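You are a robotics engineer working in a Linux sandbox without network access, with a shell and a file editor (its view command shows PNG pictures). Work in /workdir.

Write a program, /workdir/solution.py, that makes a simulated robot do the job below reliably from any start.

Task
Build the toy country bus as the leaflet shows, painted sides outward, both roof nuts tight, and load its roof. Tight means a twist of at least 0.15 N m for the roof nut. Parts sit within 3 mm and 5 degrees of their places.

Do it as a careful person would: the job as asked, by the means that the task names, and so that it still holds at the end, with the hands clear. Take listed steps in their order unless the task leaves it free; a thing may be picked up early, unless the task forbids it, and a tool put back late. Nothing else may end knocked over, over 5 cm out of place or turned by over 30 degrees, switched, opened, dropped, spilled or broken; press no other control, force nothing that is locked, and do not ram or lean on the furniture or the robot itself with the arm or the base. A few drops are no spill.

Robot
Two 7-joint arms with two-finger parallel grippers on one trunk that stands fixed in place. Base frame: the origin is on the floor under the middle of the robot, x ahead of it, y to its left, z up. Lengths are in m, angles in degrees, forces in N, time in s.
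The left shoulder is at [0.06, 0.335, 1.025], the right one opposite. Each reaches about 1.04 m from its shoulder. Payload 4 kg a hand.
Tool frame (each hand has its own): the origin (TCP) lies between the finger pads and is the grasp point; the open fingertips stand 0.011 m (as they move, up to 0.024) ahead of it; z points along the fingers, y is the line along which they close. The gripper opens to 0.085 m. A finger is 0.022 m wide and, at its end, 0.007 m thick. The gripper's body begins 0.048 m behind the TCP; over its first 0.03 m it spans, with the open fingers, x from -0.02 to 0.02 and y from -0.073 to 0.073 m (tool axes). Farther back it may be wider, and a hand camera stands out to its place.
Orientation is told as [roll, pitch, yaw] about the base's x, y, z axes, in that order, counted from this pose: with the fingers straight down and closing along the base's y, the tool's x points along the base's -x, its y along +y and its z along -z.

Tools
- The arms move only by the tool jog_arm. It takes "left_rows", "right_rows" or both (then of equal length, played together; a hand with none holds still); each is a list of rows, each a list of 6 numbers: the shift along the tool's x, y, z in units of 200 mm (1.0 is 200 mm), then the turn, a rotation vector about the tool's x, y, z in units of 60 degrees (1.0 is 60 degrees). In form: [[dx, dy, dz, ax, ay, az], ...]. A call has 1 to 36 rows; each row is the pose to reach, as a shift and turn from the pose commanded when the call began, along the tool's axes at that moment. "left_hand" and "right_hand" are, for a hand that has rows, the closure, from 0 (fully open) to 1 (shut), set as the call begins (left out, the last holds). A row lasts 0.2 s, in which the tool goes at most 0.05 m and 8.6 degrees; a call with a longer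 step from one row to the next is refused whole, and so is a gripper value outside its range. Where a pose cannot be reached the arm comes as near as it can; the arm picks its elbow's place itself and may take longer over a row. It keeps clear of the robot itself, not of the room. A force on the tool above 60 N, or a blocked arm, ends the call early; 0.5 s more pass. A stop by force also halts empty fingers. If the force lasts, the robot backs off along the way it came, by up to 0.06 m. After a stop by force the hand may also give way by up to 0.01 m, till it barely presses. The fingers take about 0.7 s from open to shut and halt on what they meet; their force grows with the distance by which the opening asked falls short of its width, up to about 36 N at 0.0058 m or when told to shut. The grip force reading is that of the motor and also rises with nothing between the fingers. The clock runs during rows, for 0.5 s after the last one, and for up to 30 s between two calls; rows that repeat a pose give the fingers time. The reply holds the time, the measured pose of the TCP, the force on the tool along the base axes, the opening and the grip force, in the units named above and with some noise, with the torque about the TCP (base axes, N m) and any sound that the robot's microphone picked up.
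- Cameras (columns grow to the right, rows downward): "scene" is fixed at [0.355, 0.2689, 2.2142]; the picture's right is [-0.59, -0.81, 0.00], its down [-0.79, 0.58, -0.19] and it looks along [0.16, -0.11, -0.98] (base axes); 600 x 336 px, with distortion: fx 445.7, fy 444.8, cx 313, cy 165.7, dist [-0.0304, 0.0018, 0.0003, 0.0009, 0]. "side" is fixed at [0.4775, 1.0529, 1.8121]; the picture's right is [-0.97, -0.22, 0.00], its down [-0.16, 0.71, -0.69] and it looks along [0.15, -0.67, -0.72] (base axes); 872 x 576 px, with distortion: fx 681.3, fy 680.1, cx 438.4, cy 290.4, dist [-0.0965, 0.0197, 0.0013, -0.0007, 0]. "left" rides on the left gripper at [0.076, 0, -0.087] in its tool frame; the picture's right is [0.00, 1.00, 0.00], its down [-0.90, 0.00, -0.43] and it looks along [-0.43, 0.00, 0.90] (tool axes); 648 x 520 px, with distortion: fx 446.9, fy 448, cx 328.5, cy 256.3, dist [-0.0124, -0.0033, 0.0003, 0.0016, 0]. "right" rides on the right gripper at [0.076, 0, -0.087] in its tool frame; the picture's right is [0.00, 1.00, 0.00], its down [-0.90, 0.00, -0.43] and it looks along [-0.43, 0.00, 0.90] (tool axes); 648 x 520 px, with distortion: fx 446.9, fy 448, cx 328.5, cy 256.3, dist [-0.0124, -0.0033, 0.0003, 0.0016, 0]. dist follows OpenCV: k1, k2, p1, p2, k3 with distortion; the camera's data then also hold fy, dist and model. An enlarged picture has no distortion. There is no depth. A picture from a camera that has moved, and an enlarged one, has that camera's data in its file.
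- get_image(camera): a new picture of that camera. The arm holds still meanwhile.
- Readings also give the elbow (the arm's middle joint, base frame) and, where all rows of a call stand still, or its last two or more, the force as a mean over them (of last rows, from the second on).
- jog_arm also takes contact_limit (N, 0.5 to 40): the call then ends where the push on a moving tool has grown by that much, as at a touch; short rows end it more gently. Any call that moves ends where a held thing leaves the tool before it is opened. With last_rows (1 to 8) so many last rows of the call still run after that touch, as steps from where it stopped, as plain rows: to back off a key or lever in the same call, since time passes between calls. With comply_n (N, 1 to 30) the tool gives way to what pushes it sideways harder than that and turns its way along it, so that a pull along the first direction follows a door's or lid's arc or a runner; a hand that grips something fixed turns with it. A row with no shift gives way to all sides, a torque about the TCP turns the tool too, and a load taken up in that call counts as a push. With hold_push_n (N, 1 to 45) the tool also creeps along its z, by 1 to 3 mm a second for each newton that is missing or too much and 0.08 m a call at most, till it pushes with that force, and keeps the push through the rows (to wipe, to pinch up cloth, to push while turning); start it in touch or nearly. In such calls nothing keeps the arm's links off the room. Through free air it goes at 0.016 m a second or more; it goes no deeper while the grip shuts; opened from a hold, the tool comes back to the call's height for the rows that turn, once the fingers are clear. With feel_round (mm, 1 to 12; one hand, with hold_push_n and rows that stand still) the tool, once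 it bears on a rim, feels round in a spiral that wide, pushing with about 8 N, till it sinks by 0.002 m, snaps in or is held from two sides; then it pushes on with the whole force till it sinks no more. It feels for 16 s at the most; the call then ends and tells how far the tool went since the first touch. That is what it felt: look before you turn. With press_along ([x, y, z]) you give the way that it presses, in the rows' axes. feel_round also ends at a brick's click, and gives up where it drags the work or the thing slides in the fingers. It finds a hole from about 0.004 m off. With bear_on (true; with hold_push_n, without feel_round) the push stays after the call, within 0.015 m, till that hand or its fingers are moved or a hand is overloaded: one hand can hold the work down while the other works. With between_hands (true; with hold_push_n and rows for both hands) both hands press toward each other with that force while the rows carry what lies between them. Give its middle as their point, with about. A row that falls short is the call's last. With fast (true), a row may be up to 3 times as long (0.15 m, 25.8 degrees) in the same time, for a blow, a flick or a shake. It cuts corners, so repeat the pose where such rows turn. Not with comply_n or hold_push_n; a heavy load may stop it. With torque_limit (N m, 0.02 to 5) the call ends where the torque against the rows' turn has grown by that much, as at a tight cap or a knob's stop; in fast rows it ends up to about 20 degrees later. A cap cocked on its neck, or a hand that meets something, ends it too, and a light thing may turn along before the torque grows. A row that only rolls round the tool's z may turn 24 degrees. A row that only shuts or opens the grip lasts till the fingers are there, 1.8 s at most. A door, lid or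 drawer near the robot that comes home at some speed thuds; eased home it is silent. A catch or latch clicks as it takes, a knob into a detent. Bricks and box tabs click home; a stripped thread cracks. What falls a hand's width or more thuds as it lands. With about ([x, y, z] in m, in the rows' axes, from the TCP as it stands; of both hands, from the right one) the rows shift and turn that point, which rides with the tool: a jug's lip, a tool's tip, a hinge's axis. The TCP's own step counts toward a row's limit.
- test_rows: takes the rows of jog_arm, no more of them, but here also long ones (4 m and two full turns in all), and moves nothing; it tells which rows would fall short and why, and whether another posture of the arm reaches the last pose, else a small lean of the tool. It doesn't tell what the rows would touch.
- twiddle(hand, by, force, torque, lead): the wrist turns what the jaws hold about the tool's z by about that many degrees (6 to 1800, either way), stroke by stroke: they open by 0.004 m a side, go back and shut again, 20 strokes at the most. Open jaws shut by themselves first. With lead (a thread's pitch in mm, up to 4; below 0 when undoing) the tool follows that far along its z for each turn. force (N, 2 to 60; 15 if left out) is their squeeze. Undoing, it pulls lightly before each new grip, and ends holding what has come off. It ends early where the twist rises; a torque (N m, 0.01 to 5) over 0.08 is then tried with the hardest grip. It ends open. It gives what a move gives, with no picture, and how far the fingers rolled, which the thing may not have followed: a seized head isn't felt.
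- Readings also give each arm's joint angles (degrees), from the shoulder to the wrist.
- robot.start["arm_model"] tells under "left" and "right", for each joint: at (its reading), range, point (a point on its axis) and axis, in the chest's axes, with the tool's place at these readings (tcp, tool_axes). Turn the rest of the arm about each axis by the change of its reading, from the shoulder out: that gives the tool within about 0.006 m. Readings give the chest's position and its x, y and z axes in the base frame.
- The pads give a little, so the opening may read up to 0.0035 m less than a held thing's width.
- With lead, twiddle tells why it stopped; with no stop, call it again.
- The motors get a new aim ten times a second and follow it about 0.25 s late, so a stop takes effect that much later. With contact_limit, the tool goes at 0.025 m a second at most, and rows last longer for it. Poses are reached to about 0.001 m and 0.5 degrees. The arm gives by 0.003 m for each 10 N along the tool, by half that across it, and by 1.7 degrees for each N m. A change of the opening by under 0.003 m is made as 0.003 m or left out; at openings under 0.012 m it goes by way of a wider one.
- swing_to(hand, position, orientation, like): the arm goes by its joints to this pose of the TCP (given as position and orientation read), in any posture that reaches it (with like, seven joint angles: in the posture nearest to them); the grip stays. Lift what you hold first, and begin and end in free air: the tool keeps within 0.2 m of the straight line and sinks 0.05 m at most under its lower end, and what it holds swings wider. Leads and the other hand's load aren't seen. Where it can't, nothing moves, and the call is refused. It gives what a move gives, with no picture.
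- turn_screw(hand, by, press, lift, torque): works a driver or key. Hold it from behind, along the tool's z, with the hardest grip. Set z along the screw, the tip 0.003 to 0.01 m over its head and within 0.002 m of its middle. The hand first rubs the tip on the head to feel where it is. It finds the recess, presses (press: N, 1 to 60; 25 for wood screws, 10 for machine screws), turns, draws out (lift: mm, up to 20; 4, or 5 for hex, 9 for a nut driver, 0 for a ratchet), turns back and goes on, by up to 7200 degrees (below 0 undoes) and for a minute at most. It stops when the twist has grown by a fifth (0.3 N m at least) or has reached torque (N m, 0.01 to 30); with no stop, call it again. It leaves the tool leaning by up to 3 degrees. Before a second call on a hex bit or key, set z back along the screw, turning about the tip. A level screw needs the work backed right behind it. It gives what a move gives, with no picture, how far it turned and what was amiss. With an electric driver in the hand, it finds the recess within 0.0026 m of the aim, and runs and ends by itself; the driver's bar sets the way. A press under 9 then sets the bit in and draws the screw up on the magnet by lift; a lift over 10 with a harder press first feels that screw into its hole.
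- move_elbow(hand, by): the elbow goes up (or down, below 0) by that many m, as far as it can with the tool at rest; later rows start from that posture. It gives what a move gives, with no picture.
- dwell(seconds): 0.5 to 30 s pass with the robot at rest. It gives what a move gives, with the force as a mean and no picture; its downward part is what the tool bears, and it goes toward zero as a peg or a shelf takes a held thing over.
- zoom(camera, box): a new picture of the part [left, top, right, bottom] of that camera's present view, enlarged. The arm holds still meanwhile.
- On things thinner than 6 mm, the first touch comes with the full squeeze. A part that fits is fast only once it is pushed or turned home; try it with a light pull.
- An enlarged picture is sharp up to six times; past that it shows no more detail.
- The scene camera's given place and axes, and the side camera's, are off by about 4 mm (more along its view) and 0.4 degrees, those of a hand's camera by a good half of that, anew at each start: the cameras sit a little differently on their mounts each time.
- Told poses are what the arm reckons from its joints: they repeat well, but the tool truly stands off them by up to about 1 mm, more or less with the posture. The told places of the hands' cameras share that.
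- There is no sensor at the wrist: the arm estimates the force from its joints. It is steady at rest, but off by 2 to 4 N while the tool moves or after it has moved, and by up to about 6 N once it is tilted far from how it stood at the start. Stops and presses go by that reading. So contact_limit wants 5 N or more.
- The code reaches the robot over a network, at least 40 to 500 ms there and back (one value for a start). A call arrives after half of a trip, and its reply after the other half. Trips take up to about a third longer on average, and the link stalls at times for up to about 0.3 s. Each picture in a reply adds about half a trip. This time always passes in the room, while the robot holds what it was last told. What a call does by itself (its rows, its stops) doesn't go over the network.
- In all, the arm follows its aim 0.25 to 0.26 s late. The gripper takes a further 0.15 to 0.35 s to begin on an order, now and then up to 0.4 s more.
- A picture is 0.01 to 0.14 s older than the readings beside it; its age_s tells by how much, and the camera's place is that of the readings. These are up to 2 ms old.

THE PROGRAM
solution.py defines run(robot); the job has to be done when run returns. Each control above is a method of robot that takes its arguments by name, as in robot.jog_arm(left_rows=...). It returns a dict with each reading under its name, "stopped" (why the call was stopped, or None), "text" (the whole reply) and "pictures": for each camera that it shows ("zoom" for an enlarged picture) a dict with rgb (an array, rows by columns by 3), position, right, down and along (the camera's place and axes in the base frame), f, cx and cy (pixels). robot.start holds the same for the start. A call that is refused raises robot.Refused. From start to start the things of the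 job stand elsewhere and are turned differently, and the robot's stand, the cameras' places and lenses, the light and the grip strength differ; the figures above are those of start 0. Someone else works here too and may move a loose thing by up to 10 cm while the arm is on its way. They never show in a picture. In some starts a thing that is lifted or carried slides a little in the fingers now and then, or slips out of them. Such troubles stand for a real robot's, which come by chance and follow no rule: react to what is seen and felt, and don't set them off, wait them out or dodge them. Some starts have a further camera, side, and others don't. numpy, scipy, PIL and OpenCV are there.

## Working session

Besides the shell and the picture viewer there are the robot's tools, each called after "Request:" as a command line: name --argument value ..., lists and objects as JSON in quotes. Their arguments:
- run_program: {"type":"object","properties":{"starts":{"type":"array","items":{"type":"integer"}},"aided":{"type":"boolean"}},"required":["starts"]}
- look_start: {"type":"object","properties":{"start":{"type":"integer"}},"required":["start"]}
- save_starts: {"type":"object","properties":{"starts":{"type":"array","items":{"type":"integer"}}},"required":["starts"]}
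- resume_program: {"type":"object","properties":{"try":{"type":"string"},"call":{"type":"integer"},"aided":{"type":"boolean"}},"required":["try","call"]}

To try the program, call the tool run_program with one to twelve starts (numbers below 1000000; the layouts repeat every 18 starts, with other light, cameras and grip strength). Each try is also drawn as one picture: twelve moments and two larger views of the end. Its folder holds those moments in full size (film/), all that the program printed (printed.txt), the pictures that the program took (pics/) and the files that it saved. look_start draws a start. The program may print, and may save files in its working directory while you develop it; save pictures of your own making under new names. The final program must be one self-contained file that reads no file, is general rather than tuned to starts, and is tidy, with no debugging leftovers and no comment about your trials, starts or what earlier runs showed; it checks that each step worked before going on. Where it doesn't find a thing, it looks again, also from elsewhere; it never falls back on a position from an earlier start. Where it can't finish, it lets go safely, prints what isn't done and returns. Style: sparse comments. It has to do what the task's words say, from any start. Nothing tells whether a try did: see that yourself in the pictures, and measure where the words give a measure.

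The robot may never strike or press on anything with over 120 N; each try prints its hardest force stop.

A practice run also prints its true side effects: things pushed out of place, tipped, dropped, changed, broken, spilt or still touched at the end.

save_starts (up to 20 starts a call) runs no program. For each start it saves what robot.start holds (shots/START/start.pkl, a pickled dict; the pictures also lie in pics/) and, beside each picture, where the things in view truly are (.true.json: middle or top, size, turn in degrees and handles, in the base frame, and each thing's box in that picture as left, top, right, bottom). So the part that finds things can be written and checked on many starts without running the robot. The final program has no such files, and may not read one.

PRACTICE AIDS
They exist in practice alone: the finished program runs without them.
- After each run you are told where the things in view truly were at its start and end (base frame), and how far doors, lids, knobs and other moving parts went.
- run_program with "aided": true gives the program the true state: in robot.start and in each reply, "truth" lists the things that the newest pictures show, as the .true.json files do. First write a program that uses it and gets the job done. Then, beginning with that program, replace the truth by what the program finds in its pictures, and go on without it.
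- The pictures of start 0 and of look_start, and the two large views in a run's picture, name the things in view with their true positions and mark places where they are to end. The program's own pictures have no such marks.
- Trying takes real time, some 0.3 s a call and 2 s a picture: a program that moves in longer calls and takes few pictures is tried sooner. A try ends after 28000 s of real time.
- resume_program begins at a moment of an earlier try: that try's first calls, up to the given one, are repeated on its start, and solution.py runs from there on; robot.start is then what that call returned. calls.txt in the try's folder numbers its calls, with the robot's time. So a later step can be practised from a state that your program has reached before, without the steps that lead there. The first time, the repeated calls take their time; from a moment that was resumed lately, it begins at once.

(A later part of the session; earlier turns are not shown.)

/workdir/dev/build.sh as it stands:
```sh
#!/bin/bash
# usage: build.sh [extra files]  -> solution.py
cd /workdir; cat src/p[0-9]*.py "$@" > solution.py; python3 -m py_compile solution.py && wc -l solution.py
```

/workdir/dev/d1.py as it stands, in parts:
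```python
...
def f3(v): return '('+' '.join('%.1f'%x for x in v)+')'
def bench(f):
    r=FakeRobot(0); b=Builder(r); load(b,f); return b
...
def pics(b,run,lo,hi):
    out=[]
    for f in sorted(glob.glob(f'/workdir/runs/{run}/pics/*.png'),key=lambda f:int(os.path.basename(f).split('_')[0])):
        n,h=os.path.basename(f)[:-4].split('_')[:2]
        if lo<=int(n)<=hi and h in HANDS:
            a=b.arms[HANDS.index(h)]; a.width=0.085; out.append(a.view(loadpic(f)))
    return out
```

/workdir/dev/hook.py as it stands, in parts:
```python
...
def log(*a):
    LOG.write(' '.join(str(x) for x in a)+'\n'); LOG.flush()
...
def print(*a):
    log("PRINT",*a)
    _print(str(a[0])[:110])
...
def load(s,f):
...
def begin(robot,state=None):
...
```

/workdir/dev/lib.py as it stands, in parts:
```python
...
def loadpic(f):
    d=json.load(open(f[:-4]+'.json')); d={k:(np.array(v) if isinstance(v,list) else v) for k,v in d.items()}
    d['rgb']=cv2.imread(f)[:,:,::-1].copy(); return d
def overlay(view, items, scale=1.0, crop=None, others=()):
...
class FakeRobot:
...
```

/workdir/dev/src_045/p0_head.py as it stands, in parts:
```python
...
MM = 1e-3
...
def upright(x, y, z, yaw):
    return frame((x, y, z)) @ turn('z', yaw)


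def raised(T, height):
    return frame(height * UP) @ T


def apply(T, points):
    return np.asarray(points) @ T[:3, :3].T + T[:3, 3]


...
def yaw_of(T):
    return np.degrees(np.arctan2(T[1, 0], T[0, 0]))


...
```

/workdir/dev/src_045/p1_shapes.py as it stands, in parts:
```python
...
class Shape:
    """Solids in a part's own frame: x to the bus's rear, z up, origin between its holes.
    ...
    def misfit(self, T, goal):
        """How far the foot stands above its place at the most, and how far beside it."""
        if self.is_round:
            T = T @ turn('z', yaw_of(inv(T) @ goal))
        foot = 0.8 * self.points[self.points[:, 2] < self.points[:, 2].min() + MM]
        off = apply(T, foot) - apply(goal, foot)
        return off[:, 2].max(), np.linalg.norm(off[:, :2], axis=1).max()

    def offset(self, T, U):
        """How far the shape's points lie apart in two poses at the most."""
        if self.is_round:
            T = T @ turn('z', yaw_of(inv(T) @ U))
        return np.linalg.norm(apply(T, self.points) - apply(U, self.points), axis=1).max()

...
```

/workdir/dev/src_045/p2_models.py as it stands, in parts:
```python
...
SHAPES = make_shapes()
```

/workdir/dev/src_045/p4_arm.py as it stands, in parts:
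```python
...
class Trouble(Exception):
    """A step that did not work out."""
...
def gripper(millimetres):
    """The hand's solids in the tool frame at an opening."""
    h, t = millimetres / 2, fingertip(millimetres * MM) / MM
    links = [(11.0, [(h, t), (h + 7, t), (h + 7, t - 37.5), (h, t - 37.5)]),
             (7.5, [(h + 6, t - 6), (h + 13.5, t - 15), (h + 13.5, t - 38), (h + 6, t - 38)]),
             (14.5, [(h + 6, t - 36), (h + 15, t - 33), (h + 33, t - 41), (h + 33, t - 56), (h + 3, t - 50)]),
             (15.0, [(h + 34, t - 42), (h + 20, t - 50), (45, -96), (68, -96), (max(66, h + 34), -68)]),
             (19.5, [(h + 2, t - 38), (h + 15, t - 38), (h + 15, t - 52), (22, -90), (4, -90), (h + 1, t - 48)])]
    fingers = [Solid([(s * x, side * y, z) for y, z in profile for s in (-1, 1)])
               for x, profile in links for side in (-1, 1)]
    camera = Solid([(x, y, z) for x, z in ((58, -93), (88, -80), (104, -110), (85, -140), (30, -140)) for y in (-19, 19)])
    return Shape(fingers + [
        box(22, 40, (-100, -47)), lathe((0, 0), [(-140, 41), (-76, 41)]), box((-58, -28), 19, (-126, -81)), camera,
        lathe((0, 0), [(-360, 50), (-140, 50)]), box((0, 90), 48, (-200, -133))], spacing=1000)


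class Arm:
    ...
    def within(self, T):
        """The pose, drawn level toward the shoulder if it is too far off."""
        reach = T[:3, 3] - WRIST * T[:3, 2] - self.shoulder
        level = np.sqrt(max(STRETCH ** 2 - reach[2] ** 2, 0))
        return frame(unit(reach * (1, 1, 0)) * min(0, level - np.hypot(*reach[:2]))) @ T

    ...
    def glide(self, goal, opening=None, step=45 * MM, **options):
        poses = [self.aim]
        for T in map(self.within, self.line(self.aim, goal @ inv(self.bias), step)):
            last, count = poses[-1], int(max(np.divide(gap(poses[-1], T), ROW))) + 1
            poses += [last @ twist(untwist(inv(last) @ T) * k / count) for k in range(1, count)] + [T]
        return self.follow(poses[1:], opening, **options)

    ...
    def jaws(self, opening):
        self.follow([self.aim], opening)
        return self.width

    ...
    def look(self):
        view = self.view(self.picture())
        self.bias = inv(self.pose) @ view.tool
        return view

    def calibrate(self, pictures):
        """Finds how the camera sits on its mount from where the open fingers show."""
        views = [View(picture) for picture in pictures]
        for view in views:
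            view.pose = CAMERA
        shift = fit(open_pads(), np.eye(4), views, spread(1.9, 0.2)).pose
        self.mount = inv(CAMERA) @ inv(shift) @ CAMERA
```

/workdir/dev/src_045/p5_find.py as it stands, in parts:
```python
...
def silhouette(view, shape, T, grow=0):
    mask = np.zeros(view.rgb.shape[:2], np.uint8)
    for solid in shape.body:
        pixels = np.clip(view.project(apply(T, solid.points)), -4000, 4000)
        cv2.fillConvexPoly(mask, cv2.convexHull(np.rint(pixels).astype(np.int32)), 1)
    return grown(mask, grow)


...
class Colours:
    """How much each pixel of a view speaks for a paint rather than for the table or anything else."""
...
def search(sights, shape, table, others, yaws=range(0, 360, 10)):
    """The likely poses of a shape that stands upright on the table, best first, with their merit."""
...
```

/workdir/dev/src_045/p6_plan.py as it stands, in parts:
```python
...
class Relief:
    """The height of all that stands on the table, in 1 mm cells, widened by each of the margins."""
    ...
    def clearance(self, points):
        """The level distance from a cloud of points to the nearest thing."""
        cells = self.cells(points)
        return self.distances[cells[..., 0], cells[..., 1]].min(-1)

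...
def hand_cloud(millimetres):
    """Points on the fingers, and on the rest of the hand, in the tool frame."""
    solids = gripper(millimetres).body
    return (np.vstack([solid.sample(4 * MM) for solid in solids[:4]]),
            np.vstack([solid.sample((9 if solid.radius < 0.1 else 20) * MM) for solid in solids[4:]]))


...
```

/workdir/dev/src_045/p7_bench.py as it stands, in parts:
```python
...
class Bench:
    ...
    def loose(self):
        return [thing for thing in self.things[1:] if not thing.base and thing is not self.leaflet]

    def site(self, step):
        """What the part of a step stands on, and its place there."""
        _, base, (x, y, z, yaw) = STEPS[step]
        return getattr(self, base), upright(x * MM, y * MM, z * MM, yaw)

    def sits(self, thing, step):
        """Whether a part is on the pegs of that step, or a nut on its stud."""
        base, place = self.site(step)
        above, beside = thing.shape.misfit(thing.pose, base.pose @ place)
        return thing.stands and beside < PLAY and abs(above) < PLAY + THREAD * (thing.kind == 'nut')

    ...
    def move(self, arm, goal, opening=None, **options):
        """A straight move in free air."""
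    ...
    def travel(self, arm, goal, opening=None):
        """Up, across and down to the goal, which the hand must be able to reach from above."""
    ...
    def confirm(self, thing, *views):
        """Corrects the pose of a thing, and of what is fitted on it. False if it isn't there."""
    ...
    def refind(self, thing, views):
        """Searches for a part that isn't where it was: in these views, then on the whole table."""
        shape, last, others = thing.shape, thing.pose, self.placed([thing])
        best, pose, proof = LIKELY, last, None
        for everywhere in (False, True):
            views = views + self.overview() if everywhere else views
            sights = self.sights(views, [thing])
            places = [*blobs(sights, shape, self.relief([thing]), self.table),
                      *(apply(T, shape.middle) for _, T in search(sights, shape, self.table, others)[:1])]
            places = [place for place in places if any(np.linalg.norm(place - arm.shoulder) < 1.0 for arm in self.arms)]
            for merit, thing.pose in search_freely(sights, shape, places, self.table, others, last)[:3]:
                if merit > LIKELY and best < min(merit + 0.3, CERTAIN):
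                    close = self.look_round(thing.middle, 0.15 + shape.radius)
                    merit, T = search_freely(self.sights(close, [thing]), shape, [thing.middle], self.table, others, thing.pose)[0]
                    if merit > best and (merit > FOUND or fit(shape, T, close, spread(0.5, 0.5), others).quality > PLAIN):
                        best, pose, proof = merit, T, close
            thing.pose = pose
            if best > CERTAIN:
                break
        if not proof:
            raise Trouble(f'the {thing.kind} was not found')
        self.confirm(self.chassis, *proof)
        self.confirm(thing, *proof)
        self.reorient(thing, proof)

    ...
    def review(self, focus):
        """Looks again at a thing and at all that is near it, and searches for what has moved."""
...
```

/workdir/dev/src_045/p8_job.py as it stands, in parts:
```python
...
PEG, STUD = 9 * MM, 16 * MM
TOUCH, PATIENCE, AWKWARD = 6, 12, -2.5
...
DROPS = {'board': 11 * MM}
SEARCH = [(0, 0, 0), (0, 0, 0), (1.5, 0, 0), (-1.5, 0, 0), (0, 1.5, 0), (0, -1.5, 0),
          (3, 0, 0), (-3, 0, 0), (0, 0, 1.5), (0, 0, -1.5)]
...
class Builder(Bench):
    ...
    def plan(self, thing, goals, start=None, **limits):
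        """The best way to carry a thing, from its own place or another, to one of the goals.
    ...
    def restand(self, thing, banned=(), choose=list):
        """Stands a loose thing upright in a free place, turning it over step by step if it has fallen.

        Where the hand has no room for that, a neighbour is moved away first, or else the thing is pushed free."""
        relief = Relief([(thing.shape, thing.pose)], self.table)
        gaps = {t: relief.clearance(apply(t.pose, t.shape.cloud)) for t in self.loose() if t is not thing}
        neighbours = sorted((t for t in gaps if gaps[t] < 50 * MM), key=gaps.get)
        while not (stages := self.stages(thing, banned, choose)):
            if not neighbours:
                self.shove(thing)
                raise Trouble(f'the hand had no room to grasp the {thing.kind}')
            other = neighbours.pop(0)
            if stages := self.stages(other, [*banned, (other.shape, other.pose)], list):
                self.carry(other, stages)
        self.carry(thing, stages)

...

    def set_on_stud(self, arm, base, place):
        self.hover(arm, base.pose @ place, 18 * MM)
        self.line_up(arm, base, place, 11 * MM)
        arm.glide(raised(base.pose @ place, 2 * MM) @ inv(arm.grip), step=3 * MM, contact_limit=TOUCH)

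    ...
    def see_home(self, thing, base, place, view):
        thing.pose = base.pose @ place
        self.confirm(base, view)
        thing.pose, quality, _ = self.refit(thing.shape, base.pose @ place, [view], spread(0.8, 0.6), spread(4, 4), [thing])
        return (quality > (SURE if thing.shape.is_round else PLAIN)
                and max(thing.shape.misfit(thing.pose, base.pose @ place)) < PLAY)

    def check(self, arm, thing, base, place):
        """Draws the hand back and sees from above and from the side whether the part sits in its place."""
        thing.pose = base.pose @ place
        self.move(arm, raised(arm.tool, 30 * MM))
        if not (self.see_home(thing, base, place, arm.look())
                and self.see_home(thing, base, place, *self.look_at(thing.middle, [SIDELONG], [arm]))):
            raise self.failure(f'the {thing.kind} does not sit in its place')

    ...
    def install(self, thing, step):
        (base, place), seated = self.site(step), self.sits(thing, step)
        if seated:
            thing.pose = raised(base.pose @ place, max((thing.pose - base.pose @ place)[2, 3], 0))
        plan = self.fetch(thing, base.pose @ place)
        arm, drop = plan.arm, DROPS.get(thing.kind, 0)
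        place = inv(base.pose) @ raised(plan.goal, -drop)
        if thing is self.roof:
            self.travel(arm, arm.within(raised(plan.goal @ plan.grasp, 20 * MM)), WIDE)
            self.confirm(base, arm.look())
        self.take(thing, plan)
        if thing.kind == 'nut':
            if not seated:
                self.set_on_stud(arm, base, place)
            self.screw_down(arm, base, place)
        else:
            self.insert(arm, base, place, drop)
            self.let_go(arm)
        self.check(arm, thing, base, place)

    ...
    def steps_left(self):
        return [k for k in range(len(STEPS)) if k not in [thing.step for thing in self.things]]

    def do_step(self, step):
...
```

```bash
cd /workdir/dev; export OMP_NUM_THREADS=1 OPENBLAS_NUM_THREADS=1; cat > d11.py <<'E'
from d1 import *
b=bench('/workdir/runs/046_start534/state_44.pkl'); t=b.focus
base,place=b.site(9); goal=base.pose@place; hung=raised(goal,11*MM)
print('misfit',f3(np.array(t.shape.misfit(t.pose,goal))/MM))
def show(tag,p):
    print(tag,p and (round(p.merit,1),p.arm.hand,f3(p.grasp[:3,3]/MM),p.grasp[:3,2].round(2),round(p.opening/MM,1),'tip over deck',round((apply(p.start@p.grasp,hand_cloud(12)[0])[:,2].min()-goal[2,3])/MM,1)))
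show('as is',b.plan(t,[(hung,0)]))
show('nominal',b.plan(t,[(hung,0)],hung))
show('nominal lean0',b.plan(t,[(hung,0)],hung,leans=(0,)))
for z in (5,6,7,8,9): show(f'z{z}',b.plan(t,[(hung,0)],raised(goal,z*MM)))
base,place=b.site(8); goal=base.pose@place; hung=raised(goal,11*MM); t2=[x for x in b.things if x.step==8][0]; t2.base=t2.step=None
show('far nominal',b.plan(t2,[(hung,0)],hung))
show('far nominal lean0',b.plan(t2,[(hung,0)],hung,leans=(0,)))
E
python d11.py; grep -h "take board" ../runs/04[12]*/log.txt | cut -c1-150 | head -30; grep -h -A22 "take board" ../runs/042_start516/log.txt | tail -50 | cut -c1-170
```

```text
misfit (9.4 2.1)
as is None
nominal (np.float64(2.8), 'left', '(7.5 0.0 36.5)', array([ 0.,  0., -1.]), np.float64(24.0), 'tip over deck', np.float64(22.9))
nominal lean0 (np.float64(2.8), 'left', '(7.5 0.0 36.5)', array([ 0.,  0., -1.]), np.float64(24.0), 'tip over deck', np.float64(22.9))
z5 None
z6 (np.float64(0.6), 'left', '(5.0 0.0 39.5)', array([ 0.09,  0.  , -1.  ]), np.float64(18.0), 'tip over deck', np.float64(20.0))
z7 (np.float64(2.4), 'left', '(7.5 0.0 39.5)', array([ 0.,  0., -1.]), np.float64(24.0), 'tip over deck', np.float64(21.9))
z8 (np.float64(2.4), 'left', '(7.5 0.0 38.5)', array([ 0.,  0., -1.]), np.float64(24.0), 'tip over deck', np.float64(21.9))
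z9 (np.float64(2.8), 'left', '(7.5 0.0 37.5)', array([ 0.,  0., -1.]), np.float64(24.0), 'tip over deck', np.float64(21.9))
far nominal (np.float64(2.8), 'right', '(-7.5 0.0 36.5)', array([ 0.,  0., -1.]), np.float64(24.0), 'tip over deck', np.float64(22.9))
far nominal lean0 (np.float64(2.8), 'right', '(-7.5 0.0 36.5)', array([ 0.,  0., -1.]), np.float64(24.0), 'tip over deck', np.float64(22.9))
 #127 t239 take board m4.0 left w12 o24 at (0.0 0.0 27.5) yaw 279>277 lean (0.0 -0.0) ease 26 137 from (557.4 76.4) to (636.7 450.2)
 #144 t264 take board m2.9 left w12 o24 at (2.5 0.0 38.5) yaw 270>277 lean (5.0 -0.0) ease 50 148 from (630.3 60.6) to (564.6 461.9)
 #293 t493 take board m2.2 left w12 o24 at (-5.0 0.0 35.5) yaw 277>90 lean (5.0 0.6) ease 150 10 from (564.7 461.9) to (665.9 -46.2)
 #322 t537 take board m2.8 left w12 o24 at (5.0 0.0 35.5) yaw 97>91 lean (-0.0 0.0) ease 123 67 from (636.3 449.8) to (576.6 -46.7)
 #128 t217 take board m4.0 left w12 o24 at (0.0 0.0 28.5) yaw 273>273 lean (0.0 0.0) ease 39 159 from (581.2 44.5) to (578.3 437.6)
 #145 t240 take board m4.0 left w12 o24 at (0.0 0.0 28.5) yaw 261>273 lean (-0.0 -0.0) ease 84 132 from (631.0 53.9) to (638.3 461.6)
 #333 t540 take board m2.2 left w12 o24 at (-5.0 0.0 35.5) yaw 273>90 lean (5.0 0.3) ease 134 10 from (638.4 461.5) to (664.5 -47.3)
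 #362 t578 take board m2.8 left w12 o24 at (5.0 0.0 35.5) yaw 93>90 lean (-0.0 0.0) ease 113 68 from (579.1 437.8) to (574.9 -47.5)
 #127 t234 take board m4.0 left w12 o24 at (0.0 0.0 28.5) yaw 269>275 lean (0.0 -0.0) ease 50 114 from (593.4 40.5) to (567.3 319.7)
 #143 t260 take board m2.8 left w12 o20 at (7.5 0.0 33.5) yaw 267>275 lean (24.9 -1.3) ease 28 110 from (631.0 58.3) to (627.6 439.6)
 #292 t504 take board m2.3 left w12 o24 at (-5.0 0.0 35.5) yaw 275>90 lean (5.0 0.5) ease 106 12 from (566.8 319.6) to (663.8 -44.1)
 #322 t549 take board m2.8 left w12 o24 at (5.0 0.0 35.5) yaw 275>270 lean (0.0 -0.0) ease 146 24 from (627.6 439.5) to (574.5 -44.2)
 #389 t689 take board m-3.1 left w22 o34 at (5.0 22.5 11.0) yaw 278>150 lean (-24.8 -3.4) ease 143 75 from (544.0 286.2) to (609.2 485.2) up (-0.00 1.
 #405 t749 take board m-0.8 left w12 o24 at (83.0 0.0 31.0) yaw 240>90 lean (52.1 -29.7) ease 87 158 from (608.0 485.1) to (603.7 475.6) up (1.00 -0.0
 #445 t848 take board m-1.7 left w12 o24 at (-7.5 0.0 -9.5) yaw 90>120 lean (30.0 -0.1) ease 142 93 from (603.7 474.4) to (598.2 485.1) up (-0.00 0.00
 #460 t899 take board m-0.9 left w12 o24 at (-85.0 0.0 26.0) yaw 120>120 lean (25.9 15.1) ease 54 74 from (597.7 486.6) to (603.7 475.6) up (-1.00 0.0
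 #483 t937 take board m2.8 left w12 o24 at (5.0 0.0 35.5) yaw 120>90 lean (0.0 -0.0) ease 160 72 from (603.4 475.3) to (572.4 -45.1)
 #127 t241 take board m4.0 left w12 o24 at (0.0 0.0 27.5) yaw 274>273 lean (0.0 -0.0) ease 38 176 from (565.4 62.1) to (565.7 487.0)
 #144 t267 take board m2.9 left w12 o20 at (0.0 0.0 36.5) yaw 268>273 lean (0.0 -0.0) ease 61 134 from (624.3 52.5) to (625.7 487.1)
 #284 t478 take board m2.3 left w12 o24 at (-5.0 0.0 35.5) yaw 273>90 lean (5.0 0.3) ease 138 12 from (626.0 486.8) to (661.3 -44.8)
 #312 t519 take board m2.8 left w12 o24 at (5.0 0.0 35.5) yaw 273>270 lean (-0.0 0.0) ease 174 24 from (566.3 486.7) to (571.8 -44.5)
 #126 t242 take board m4.0 left w12 o24 at (0.0 0.0 28.5) yaw 268>266 lean (0.0 0.0) ease 53 129 from (565.8 46.6) to (638.4 475.1)
 #146 t306 take board m4.0 left w12 o24 at (0.0 0.0 27.5) yaw 267>266 lean (-0.0 -0.0) ease 79 129 from (588.4 131.0) to (638.4 475.1)
 #161 t344 take board m3.5 left w12 o20 at (0.0 0.0 33.5) yaw 263>266 lean (-0.0 -0.0) ease 72 182 from (621.3 33.4) to (578.3 487.0)
 #314 t592 take board m2.0 left w12 o24 at (-7.5 0.0 35.5) yaw 267>90 lean (5.0 -0.3) ease 133 9 from (638.6 474.9) to (665.2 -45.1)
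 #342 t636 take board m2.8 left w12 o24 at (5.0 0.0 35.5) yaw 266>270 lean (0.0 0.0) ease 181 25 from (579.5 487.9) to (575.9 -44.8)
 #131 t228 take board m4.0 left w12 o24 at (0.0 0.0 28.5) yaw 270>280 lean (0.2 0.0) ease 63 137 from (549.7 119.1) to (626.5 441.0)
 #148 t254 take board m4.0 left w12 o24 at (0.0 0.0 29.5) yaw 275>280 lean (-0.0 -0.0) ease 37 144 from (597.8 52.8) to (566.5 453.1)
 #177 t327 take board m-2.8 left w22 o34 at (-5.0 22.5 11.0) yaw 278>250 lean (-24.8 -3.5) ease 102 124 from (579.9 178.4) to (672.9 449.2) up (-0.00 
 #193 t380 take board m-0.2 left w12 o24 at (-83.0 0.0 31.0) yaw 160>280 lean (-20.6 -56.2) ease 72 65 from (673.2 449.3) to (662.5 453.0) up (-1.00 -
   #207 fit green seat held q0.98 (0.0 0.1 0.0)(0.3 -0.1 0.0) e146
   #207 fit chassis q0.94 (-0.1 0.7 -0.3)(0.0 0.0 -0.0) e287
     misfit line_up (20.0 0.6)
   #210 fit green seat held q0.96 (0.0 0.1 -0.0)(0.2 -0.1 0.0) e146
   #210 fit chassis q0.95 (0.0 0.0 -0.0)(0.0 0.0 -0.0) e229
     misfit line_up (11.9 0.4)
   #212 fit green seat held q0.94 (0.0 0.2 0.2)(-0.3 0.1 -0.1) e146
   #212 fit chassis q0.93 (-0.1 -0.3 0.2)(0.0 0.0 -0.0) e168
     misfit lower_home (1.9 0.5)
   #215 fit chassis q0.93 (0.3 0.6 0.5)(0.0 -0.0 0.0) e493
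--
 #324 t501 take board m2.1 left w12 o24 at (-7.5 0.0 35.5) yaw 273>90 lean (5.0 0.3) ease 158 13 from (578.5 452.4) to (663.6 -41.4)
   #328 fit board q1.00 (-0.1 -0.7 0.0)(-0.0 -0.0 0.0) e152
   #332 gripped 12.1 (-0.0 0.0 -0.4)(0.0 0.0 0.0)
   #337 fit board held q0.98 (0.1 -0.0 -0.1)(-0.1 0.0 -0.1) e107
   #337 fit chassis q0.92 (0.2 0.7 -0.9)(0.0 0.0 0.0) e524
     misfit line_up (90.5 1.0)
   #340 fit board held q0.98 (0.1 -0.0 -0.3)(0.1 0.0 -0.1) e107
   #340 fit chassis q0.86 (-0.1 0.1 0.2)(0.0 -0.0 0.0) e364
     misfit line_up (13.4 1.2)
   #350 fit chassis q0.87 (-0.1 -0.1 -0.4)(-0.0 -0.0 0.1) e503
   #350 fit board q1.00 (-0.2 0.1 -0.0)(0.0 -0.0 -0.2) e152
     misfit see_home (0.0 0.4)
   #353 fit chassis q0.90 (0.7 -0.5 0.7)(0.0 -0.0 -0.0) e665
   #353 fit board q0.99 (-0.3 -0.1 -0.3)(-0.0 0.1 -0.0) e95
     misfit see_home (-0.2 0.3)
== #353 t543 cpu144 board
 #353 t543 take board m2.8 left w12 o24 at (5.0 0.0 35.5) yaw 273>270 lean (-0.0 -0.0) ease 135 25 from (637.8 452.4) to (574.3 -41.0)
   #358 fit board q1.00 (0.0 0.2 -0.1)(0.0 0.0 -0.0) e139
   #362 gripped 12.1 (-0.3 0.0 0.2)(0.0 -0.1 0.0)
   #366 fit board held q0.98 (0.0 0.0 -0.4)(-0.0 0.0 0.1) e111
   #366 fit chassis q0.93 (-0.9 -0.9 -0.3)(0.0 0.0 -0.0) e397
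     misfit line_up (90.7 2.4)
   #369 fit board held q0.98 (-0.0 -0.0 -0.5)(-0.0 -0.0 -0.0) e111
   #369 fit chassis q0.88 (0.1 -0.3 0.5)(0.0 0.0 -0.0) e241
     misfit line_up (13.0 0.3)
   #378 fit chassis q0.92 (0.4 0.2 0.2)(-0.0 0.0 -0.0) e392
   #378 fit board q1.00 (0.2 -0.0 -0.1)(-0.0 0.0 -0.0) e139
     misfit see_home (-0.0 0.3)
   #381 fit chassis q0.92 (0.0 1.0 -0.2)(-0.0 0.0 0.1) e1092
   #381 fit board q0.95 (-0.2 -0.0 -0.1)(0.0 -0.3 0.0) e290
     misfit see_home (-0.0 0.2)
== #381 t590 cpu147 review board
   #394 fit chassis q0.92 (-0.2 0.0 0.5)(0.0 0.0 -0.1) e6064
  has_moved roof loose q0.91 e173 off1.7 False
  has_moved crest loose q0.34 e116 off0.5 True
 #394 REFIND crest
  search crest 2.10(643.3 338.7)-88 2.10(643.4 338.8)-88 2.10(643.3 338.7)-88
  free m2.37 (643.3 338.5 751.0) (0.00 0.00 1.00) -88 next ['1.14(614.0 5.3 805.1)', '0.44(591.6 305.9 751.0)']
     #400 J left [-53, 53, -46, 108, -6, 13, 129] elbow [0.26, 0.6, 1.28] [0.6, 0.37, 0.82] [-34, 22, 76]
```

```bash
cd /workdir; python - <<'E'
p='src/p8_job.py'; s=open(p).read()
s=s.replace('''    def set_on_stud(self, arm, base, place):
''','''    def coax(self, thing, base, place):
        """Squares up a board that rides on a peg and lets it drop again; the seats leave no room to lift it out."""
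        hung = raised(base.pose @ place, DROPS['board'])
        plan = self.plan(thing, [(hung, 0)], hung)
        if not plan:
            raise Trouble('no hand reaches the board')
        arm, opening = plan.arm, plan.width + 20 * MM
        self.travel(arm, arm.within(raised(hung @ plan.grasp, 20 * MM)), opening)
        self.confirm(base, arm.look())
        for along, across, swivel in SEARCH:
            aim = place @ upright(along * MM, across * MM, 0, np.degrees(swivel * MM / thing.shape.radius))
            for T, width in ((place, 0), (aim, opening)):
                arm.glide(raised(base.pose @ T, PEG) @ plan.grasp, step=3 * MM, contact_limit=TOUCH)
                arm.jaws(width)
            self.move(arm, raised(arm.tool, 20 * MM))
            if self.see_home(thing, base, place, arm.look()):
                break
        self.check(arm, thing, base, place)

    def set_on_stud(self, arm, base, place):
''')
s=s.replace('''        (base, place), seated = self.site(step), self.sits(thing, step)
        if seated:
''','''        (base, place), seated = self.site(step), self.sits(thing, step)
        if thing.kind == 'board' and thing.shape.offset(thing.pose, base.pose @ place) < PEG + 7 * MM:
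            return self.coax(thing, base, place)
        if seated:
''')
open(p,'w').write(s)
E
cat > dev/e20.py <<'E'
def run(robot):
    st=pickle.load(open('/workdir/shots/0/start.pkl','rb'))
    for k in ('arm_model','chest position'): robot.start.setdefault(k,st[k])
    b=begin(robot); aims=[a.aim for a in b.arms]
    load(b,'/workdir/runs/046_start534/state_44.pkl'); b.active=b.arms[0]
    for a,T in zip(b.arms,aims): a.aim,a.readings=T,0
    b.attempt=(b.arms[0],b.arms[0].tool)
    try:
        b.review(b.focus); b.do_step(9); b.review(b.focus); log('left',b.steps_left())
    except Exception: log(traceback.format_exc()); print('CRASH')
E
dev/build.sh dev/hook.py dev/e20.py
```

```text
2150 solution.py
```

Request:
resume_program --try "045_start534" --call 508

```text
start 534: the program ran to its end; ended at 1180 s after 80 calls; force stops 0; side effects: none; picture: runs/047_start534/film.png
truly, at the start (base frame, m): bus chassis middle [0.744, 0.073, 0.769], turned -89.0 degrees; radiator grille middle [0.591, 0.492, 0.761], turned -67.0 degrees; bus bonnet middle [0.592, 0.236, 0.76], turned -72.0 degrees; windscreen frame middle [0.589, 0.412, 0.792], turned -85.0 degrees; bus tailboard middle [0.625, 0.36, 0.792], turned -107.0 degrees; green bus seat middle [0.592, -0.079, 0.765], turned -118.0 degrees; orange bus seat middle [0.602, -0.225, 0.765], turned -91.0 degrees; purple bus seat middle [0.607, -0.158, 0.765], turned -107.0 degrees; teal bus seat middle [0.592, -0.293, 0.765], turned -64.0 degrees; bus side board middle [0.576, 0.085, 0.751], turned -79.0 degrees; bus side board middle [0.637, 0.061, 0.751], turned -96.0 degrees; bus roof middle [0.763, 0.455, 0.751], turned -87.0 degrees; roof crest middle [0.589, 0.306,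 0.751], turned -89.0 degrees; bus ladder middle [0.583, -0.376, 0.792], turned -83.0 degrees; toy coffee sack middle [0.694, -0.139, 0.755], turned -77.0 degrees; toy orange load middle [0.704, -0.224, 0.754], turned -116.0 degrees
truly, at the end (base frame, m): bus chassis middle [0.619, -0.028, 0.769], turned -90.0 degrees; radiator grille middle [0.62, 0.137, 0.811], turned -90.0 degrees; bus bonnet middle [0.62, 0.095, 0.81], turned -92.0 degrees; windscreen frame middle [0.62, 0.056, 0.842], turned -90.0 degrees; bus tailboard middle [0.618, -0.149, 0.842], turned -91.0 degrees; green bus seat middle [0.619, 0.019, 0.815], turned -90.0 degrees; orange bus seat middle [0.618, -0.024, 0.815], turned -90.0 degrees; purple bus seat middle [0.618, -0.065, 0.815], turned -90.0 degrees; teal bus seat middle [0.618, -0.108, 0.815], turned -91.0 degrees; bus side board middle [0.664, -0.046, 0.801], turned 89.0 degrees; bus side board middle [0.574, -0.046, 0.801], turned -90.0 degrees; bus roof middle [0.763, 0.455, 0.751], turned -87.0 degrees; roof crest middle [0.589, 0.296, 0.751], turned -89.0 degrees; bus ladder middle [0.583, -0.376, 0.792], turned -83.0 degrees; toy coffee sack middle [0.615, -0.28, 0.755], turned -94.0 degrees; toy orange load middle [0.704, -0.224, 0.754], turned -116.0 degrees
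```

```bash
cd /workdir; dev/build.sh; grep -v has_moved runs/047_start534/log.txt | cut -c1-180
cd dev; export OMP_NUM_THREADS=1 OPENBLAS_NUM_THREADS=1; cat > d12.py <<'E'
from d1 import *
b=Builder(FakeRobot(0)); run='044_start527'
a=b.arms[0]
fs=sorted(glob.glob(f'/workdir/runs/{run}/pics/*_left.png'),key=lambda f:int(os.path.basename(f).split('_')[0]))[1:5]
a.calibrate([loadpic(f) for f in fs])
sh=SHAPES['board']
for lo,hi in ((169,175),(194,200),(218,224),(243,249)):
    V=pics(b,run,lo,hi); S=[Colours(v,b.table) for v in V]; P=[]
    for k in range(2):
        m,T=search(S,sh,b.table,[(sh,U) for U in P])[0]; P.append(T)
        for s in S: s.open&=~silhouette(s.view,sh,T,1)
        print(lo,round(m,2),f3(T[:3,3]/MM),round(yaw_of(T),1))
E
python d12.py
```

```text
2028 solution.py
== #44 t0 cpu1 review board
   #56 fit chassis q0.90 (-0.1 1.1 0.1)(-0.0 0.0 -0.0) e5251
 #56 REFIND board
  search board 
  free m1.97 (571.2 -46.0 806.4) (-0.05 0.14 0.99) -89 next []
  free m1.99 (571.7 -47.7 806.0) (-0.05 0.14 0.99) -89 next []
     #67 J left [99, 82, 126, 125, -78, 62, -41] elbow [0.01, -0.09, 1.08] [0.49, 0.15, 1.02] [50, 23, -92]
     #76 J right [-20, 14, -33, 119, -63, 25, 168] elbow [0.15, -0.37, 1.43] [0.52, -0.11, 1.02] [46, 12, -50]
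  search board 
  free m1.88 (571.5 -46.4 806.0) (-0.04 0.14 0.99) -89 next []
  free m1.99 (571.5 -47.1 806.2) (-0.05 0.14 0.99) -89 next []
   #92 fit chassis q0.92 (0.1 -1.1 0.1)(0.1 -0.0 0.0) e4361
   #92 fit board q0.98 (0.0 0.0 0.0)(0.0 -0.0 -0.0) e963
  mark not cream 0.62
  mark not cream 0.44
  hole shade 1.0
  refound (571.5 -47.1 806.2) (-0.05 0.14 0.99) -89
== #96 t1122 cpu92 board
     misfit sits (9.3 2.1)
     misfit sits (9.3 2.1)
     misfit sits (9.3 2.1)
     misfit sits (9.3 2.1)
     #98 J left [60, 74, 98, 51, -82, 106, -97] elbow [0.27, -0.02, 1.14] [0.57, -0.05, 0.91] [0, 0, -90]
     #99 J left [62, 76, 93, 56, -80, 100, -95] elbow [0.27, -0.02, 1.12] [0.57, -0.05, 0.86] [0, 0, -90]
   #100 fit chassis q0.86 (0.5 -0.3 1.2)(0.0 -0.0 -0.1) e361
     #101 J left [62, 78, 92, 57, -80, 98, -94] elbow [0.26, -0.03, 1.11] [0.57, -0.05, 0.84] [0, 0, -90]
     #102 J left [62, 78, 92, 57, -80, 98, -94] elbow [0.26, -0.03, 1.11] [0.57, -0.05, 0.84] [0, 0, -90]
     #103 J left [62, 78, 92, 57, -80, 98, -94] elbow [0.26, -0.03, 1.11] [0.57, -0.05, 0.84] [0, 0, -90]
     #104 J left [62, 78, 92, 57, -80, 98, -94] elbow [0.26, -0.03, 1.11] [0.57, -0.05, 0.84] [0, 0, -90]
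     #105 J left [62, 76, 93, 56, -80, 100, -95] elbow [0.26, -0.03, 1.12] [0.57, -0.05, 0.86] [0, 0, -90]
   #106 fit chassis q0.90 (-1.0 1.2 -0.0)(-0.0 -0.0 0.1) e441
   #106 fit board q1.00 (0.2 0.0 -0.2)(0.1 0.0 0.0) e139
     misfit see_home (-0.1 0.3)
     #107 J left [61, 74, 93, 53, -78, 102, -96] elbow [0.27, -0.02, 1.14] [0.57, -0.05, 0.89] [0, 0, -90]
   #108 fit chassis q0.91 (0.1 -0.1 -0.4)(0.0 0.0 0.0) e455
   #108 fit board q1.00 (0.1 0.1 -0.1)(0.0 0.0 -0.0) e141
     misfit see_home (-0.1 0.2)
   #111 fit chassis q0.90 (0.5 0.2 0.3)(-0.0 -0.0 -0.1) e1087
   #111 fit board q0.94 (-0.4 0.0 -0.2)(0.0 -0.4 0.0) e290
     misfit see_home (-0.2 0.4)
== #111 t1153 cpu95 review board
   #124 fit chassis q0.89 (0.0 0.3 -0.6)(-0.0 0.0 0.0) e6146
left [10, 11, 12, 13, 14, 15, 16, 17, 18, 19]
169 1.97 (644.3 55.5 741.0) -91.7
169 2.06 (617.0 35.5 741.0) -95.2
194 2.0 (617.1 35.9 741.2) -95.2
194 2.03 (644.5 55.7 741.3) -91.7
218 1.96 (644.7 55.8 741.4) -91.7
218 2.07 (617.1 36.0 741.3) -95.2
243 1.96 (644.6 55.5 741.4) -91.7
243 2.05 (616.9 35.8 741.3) -95.2
```

```bash
cd /workdir/dev; export OMP_NUM_THREADS=1 OPENBLAS_NUM_THREADS=1; cat > d13.py <<'E'
from d1 import *
b=Builder(FakeRobot(0)); run='044_start527'
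a=b.arms[0]
fs=sorted(glob.glob(f'/workdir/runs/{run}/pics/*_left.png'),key=lambda f:int(os.path.basename(f).split('_')[0]))[1:5]
a.calibrate([loadpic(f) for f in fs])
B=[t for t in b.things if t.kind=='board']; B[0].pose=upright(.617,.0357,.741,-95.2); B[1].pose=upright(.6445,.0556,.741,-91.7)
b.chassis.pose=upright(.735,.085,.79,-95)
t=B[0]
p=b.plan(t,[(upright(.58,.45,.74,-95),0)])
print(round(p.merit,1),p.arm.hand,f3(p.grasp[:3,3]/MM),p.grasp[:3,2].round(2),round(p.opening/MM,1))
ims=[]
for n,w in ((178,20),(203,20),(227,20),(252,16)):
    v=pics(b,run,n,n)[0]; print(n,f3((inv(t.pose)@v.tool)[:3,3]/MM),(inv(t.pose)@v.tool)[:3,2].round(2))
    v.blockers=[]
    g=Shape(gripper(w).body[:6],spacing=1.5)
    ims.append(overlay(v,[(g,v.tool),(t.shape,t.pose),(t.shape,B[1].pose)],2.0)[440:1040,350:1000])
cv2.imwrite('/tmp/g527.png',np.vstack([np.hstack(ims[:2]),np.hstack(ims[2:])]))
E
python d13.py
```

```text
2.5 left (0.0 0.0 39.5) [ 0.  0. -1.] 20.0
178 (-0.5 -0.3 67.6) [ 0. -0. -1.]
203 (-0.4 1.2 69.6) [ 0.01  0.   -1.  ]
227 (-0.3 -0.4 68.6) [ 0. -0. -1.]
252 (-0.1 -0.1 69.1) [ 0.  0. -1.]
```

View /tmp/g527.png

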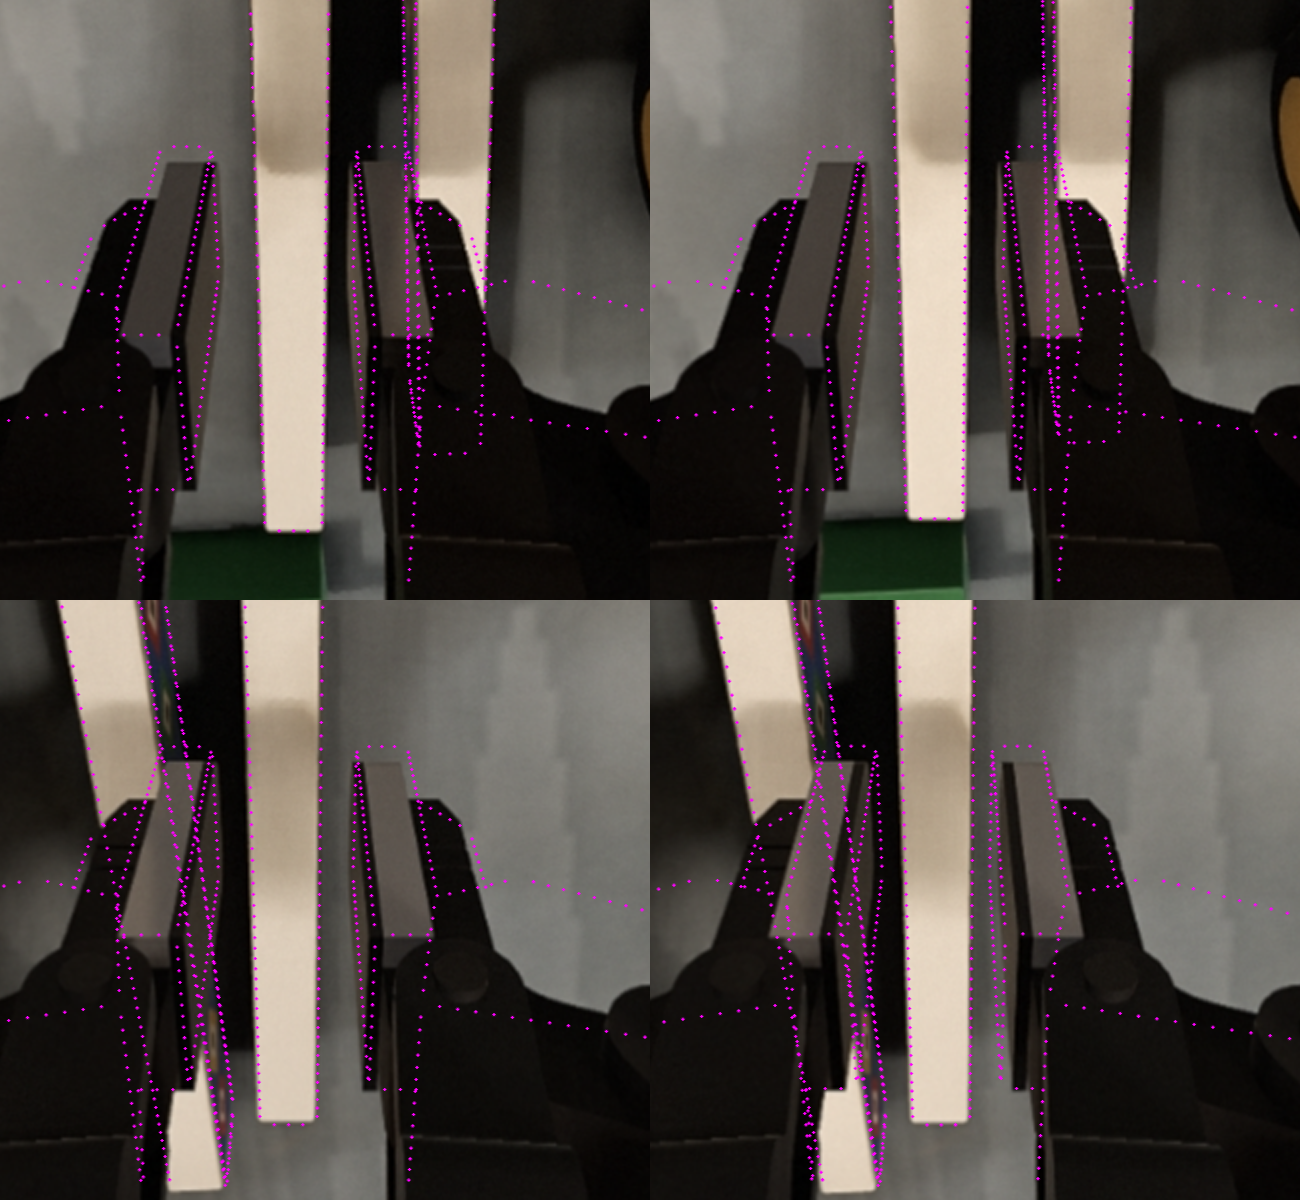

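```bash
cd /workdir; python - <<'E'
p='src/p8_job.py'; s=open(p).read()
old='''        relief = Relief([(thing.shape, thing.pose)], self.table)
        gaps = {t: relief.clearance(apply(t.pose, t.shape.cloud)) for t in self.loose() if t is not thing}
        neighbours = sorted((t for t in gaps if gaps[t] < 50 * MM), key=gaps.get)
'''
assert old in s
s=s.replace(old,'''        neighbours = self.neighbours(thing, 50 * MM)
''')
open(p,'w').write(s)
p='src/p7_bench.py'; s=open(p).read()
s=s.replace('''    def site(self, step):
''','''    def neighbours(self, thing, distance):
        """The loose things within that distance of a thing, the nearest first."""
        relief = Relief([(thing.shape, thing.pose)], self.table)
        gaps = {t: relief.clearance(apply(t.pose, t.shape.cloud)) for t in self.loose() if t is not thing}
        return sorted((t for t in gaps if gaps[t] < distance), key=gaps.get)

    def site(self, step):
''')
old='''        self.confirm(self.chassis, *proof)
        self.confirm(thing, *proof)
'''
assert old in s
s=s.replace(old,'''        for part in (self.chassis, thing, *self.neighbours(thing, 25 * MM)):
            self.confirm(part, *proof)
''')
open(p,'w').write(s)
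E
cat dev/dryall.sh; cat dev/dry.py | head -60
```

```text
export OMP_NUM_THREADS=1 OPENBLAS_NUM_THREADS=1; cd /workdir/dev
(python3 dry.py $1 0 1 2 3 4 5 6 7 8 > /tmp/a.txt 2>&1 & python3 dry.py $1 9 10 11 12 13 14 15 16 17 > /tmp/b.txt 2>&1; wait); cat /tmp/a.txt /tmp/b.txt | cut -c1-150 | uniq > /tmp/all.txt
# dry run with perfect sight: python3 dry.py [-v] layouts...
from lib import *
V='-v' in sys.argv
def f3(v): return '('+' '.join('%.0f'%x for x in v)+')'
def layout(i):
    tr=truth_of(i); extra=[]
    fs=glob.glob(f'/workdir/runs/*_start{i}/state_*.pkl')
    if os.path.exists(f'/workdir/dev/found{i}.pkl'): src=pk(f'/workdir/dev/found{i}.pkl')
    elif fs: src=list(zip(SEARCH_ORDER,[p for p,_ in pk(min(fs,key=lambda f:int(f.split('_')[-1][:-4])))['things']]))
    else: src=[x for x in pk('/workdir/dev/found1.pkl') if x[0]=='leaflet']
    return tr+[(n,T) for n,T in src if n not in NAMES.values()]
class Dry(Builder):
    def survey(s):
        for n,T in s.lay:
            t=next(t for t in s.things if t.kind==n and t.pose is None); t.pose=T
            if n in ALIKE_BOTH_WAYS and T[:3,0]@s.chassis.pose[:3,0]<0: t.pose=T@turn('z',180)
        for a in s.arms: a.aim=a.pose=tool_pose((0.42, 0.55 * a.side, 1.03), 180, (0, -15))
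    def confirm(s,*a): return True
    def confirm_held(s,arm,v): arm.held.pose=arm.tool@arm.grip; return True
    def refit(s,shape,T,*a): return T,1,100
    def review(s,*a): pass
    def orient(s,*a): pass
    def loose(s): return [t for t in Builder.loose(s) if t.pose is not None]
    def steps_left(s): return [k for k in Builder.steps_left(s) if any(t.kind==STEPS[k][0] for t in s.loose())]
    def take(s,thing,p,*a,**k):
        arm=p.arm; st=p.start@p.grasp; g=p.goal@p.grasp; s.want=s.span=p.width; s.target=thing
        line=f'{thing.kind} m{p.merit:.1f} {arm.hand} w{p.width/MM:.0f} o{p.opening/MM:.0f} at {f3(p.grasp[:3,3]/MM)} yaw {arm.attitude(st)[0]:.0f}>{arm.attitude(g)[0]:.0f} lean {f3(arm.attitude(st)[1])} ease {arm.ease(st)/MM:.0f} {arm.ease(g)/MM:.0f} {f3(p.start[:2,3]/MM)}>{f3(p.goal[:2,3]/MM)}'
        s.takes.append(thing.kind)
        if V or (__name__=="__main__" and ((p.merit<1 and thing.kind!="board") or p.merit<-1)): print('  ',line)
        Builder.take(s,thing,p,*a,**k)
    def slide_home(s,arm,goal,floor):
        arm.glide(raised(goal@inv(arm.grip),DROPS['board']),contact_limit=1); arm.grip=inv(arm.tool)@goal; return True
    def screw_down(s,arm,base,place):
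        s.travel(arm,base.pose@place@inv(arm.grip)); s.let_go(arm)
def follow(a,poses,opening=None,**o):
    b=a.robot.b; a.roll=0
    if opening is not None: a.width=max(opening,b.want if opening==0 and b.want else 0); b.want=0 if opening==0 else b.want
    stop=None
    for T in poses:
        if a.slack(T)<-6*MM: b.warn(f'reach {round(a.slack(T)/MM,-1):.0f}')
        pts=apply(T,np.vstack(hand_cloud(round(a.width/MM))))
        if 'contact_limit' in o:
            if a.held:
                P=apply(T@a.grip,a.held.shape.points); lv=b.floor(a)
                if P[:,2].min()<lv: T=raised(T,lv-P[:,2].min()); stop='touch'
        else:
            if a.held and a.aim is not T: pts=np.vstack([pts,apply(raised(T@a.grip,MM),a.held.shape.cloud)])
            for t in b.things:
                if t.pose is None or t is a.held or (t is b.target and a.width<=b.span+MM) or (b.dragging and t in b.family(b.chassis)): continue
                q=apply(inv(t.pose),pts); q=q[np.linalg.norm(q-t.shape.middle,axis=1)<t.shape.radius]
                if len(q) and t.shape.holds(q).any(): (b.takes[-1],t.kind[-4:]) in (('board','seat'),('nut','reen'),('nut','oard')) or b.warn(f'touches {t.kind} in {sys._getframe(2).f_code.co_name}<{sys._getframe(3).f_code.co_name}<{sys._getframe(4).f_code.co_name} at {f3(q[t.shape.holds(q)][0]/MM)}' if V else f'touches {t.kind}')
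        a.aim=a.pose=T
        if stop: break
    if a.held: b.span=a.span
    return stop
def floor(s,a):
    p=(a.tool@a.grip)[:3,3]; q=apply(inv(s.chassis.pose),p)
    if abs(q[0])>0.17 or abs(q[1])>0.055: return 0.74
    return 0.79+(0.088 if a.held is s.roof else 0.0965 if (a.held.kind,'roof') in [x[:2] for x in STEPS] else DROPS.get(a.held.kind,0)*0.95)
Dry.floor=floor
```

```bash
cd /workdir; time bash dev/dryall.sh -v; cp /tmp/all.txt /tmp/all_old.txt; cp src/p4_arm.py /tmp/p4_old.py
sed -i 's/(7.5, \[(h + 6, t - 6), (h + 13.5, t - 15), /(7.5, [(h + 6, t - 6.5), (h + 10.3, t - 6.5), (h + 13.5, t - 14), /' src/p4_arm.py; diff /tmp/p4_old.py src/p4_arm.py; grep -v "^   " /tmp/all_old.txt | head -30
```

```text
39c39
<              (7.5, [(h + 6, t - 6), (h + 13.5, t - 15), (h + 13.5, t - 38), (h + 6, t - 38)]),
---
>              (7.5, [(h + 6, t - 6.5), (h + 10.3, t - 6.5), (h + 13.5, t - 14), (h + 13.5, t - 38), (h + 6, t - 38)]),
layout 0 22
layout 1 22
layout 2 22
layout 3 22
layout 4 22
layout 5 17
layout 6 22
layout 7 22
layout 8 22
layout 9 17
layout 10 22
layout 11 17
layout 12 17
layout 13 22
layout 14 17
layout 15 17
layout 16 17
layout 17 22
real	4m19.646s
user	7m59.421s
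sys	0m2.998s
```

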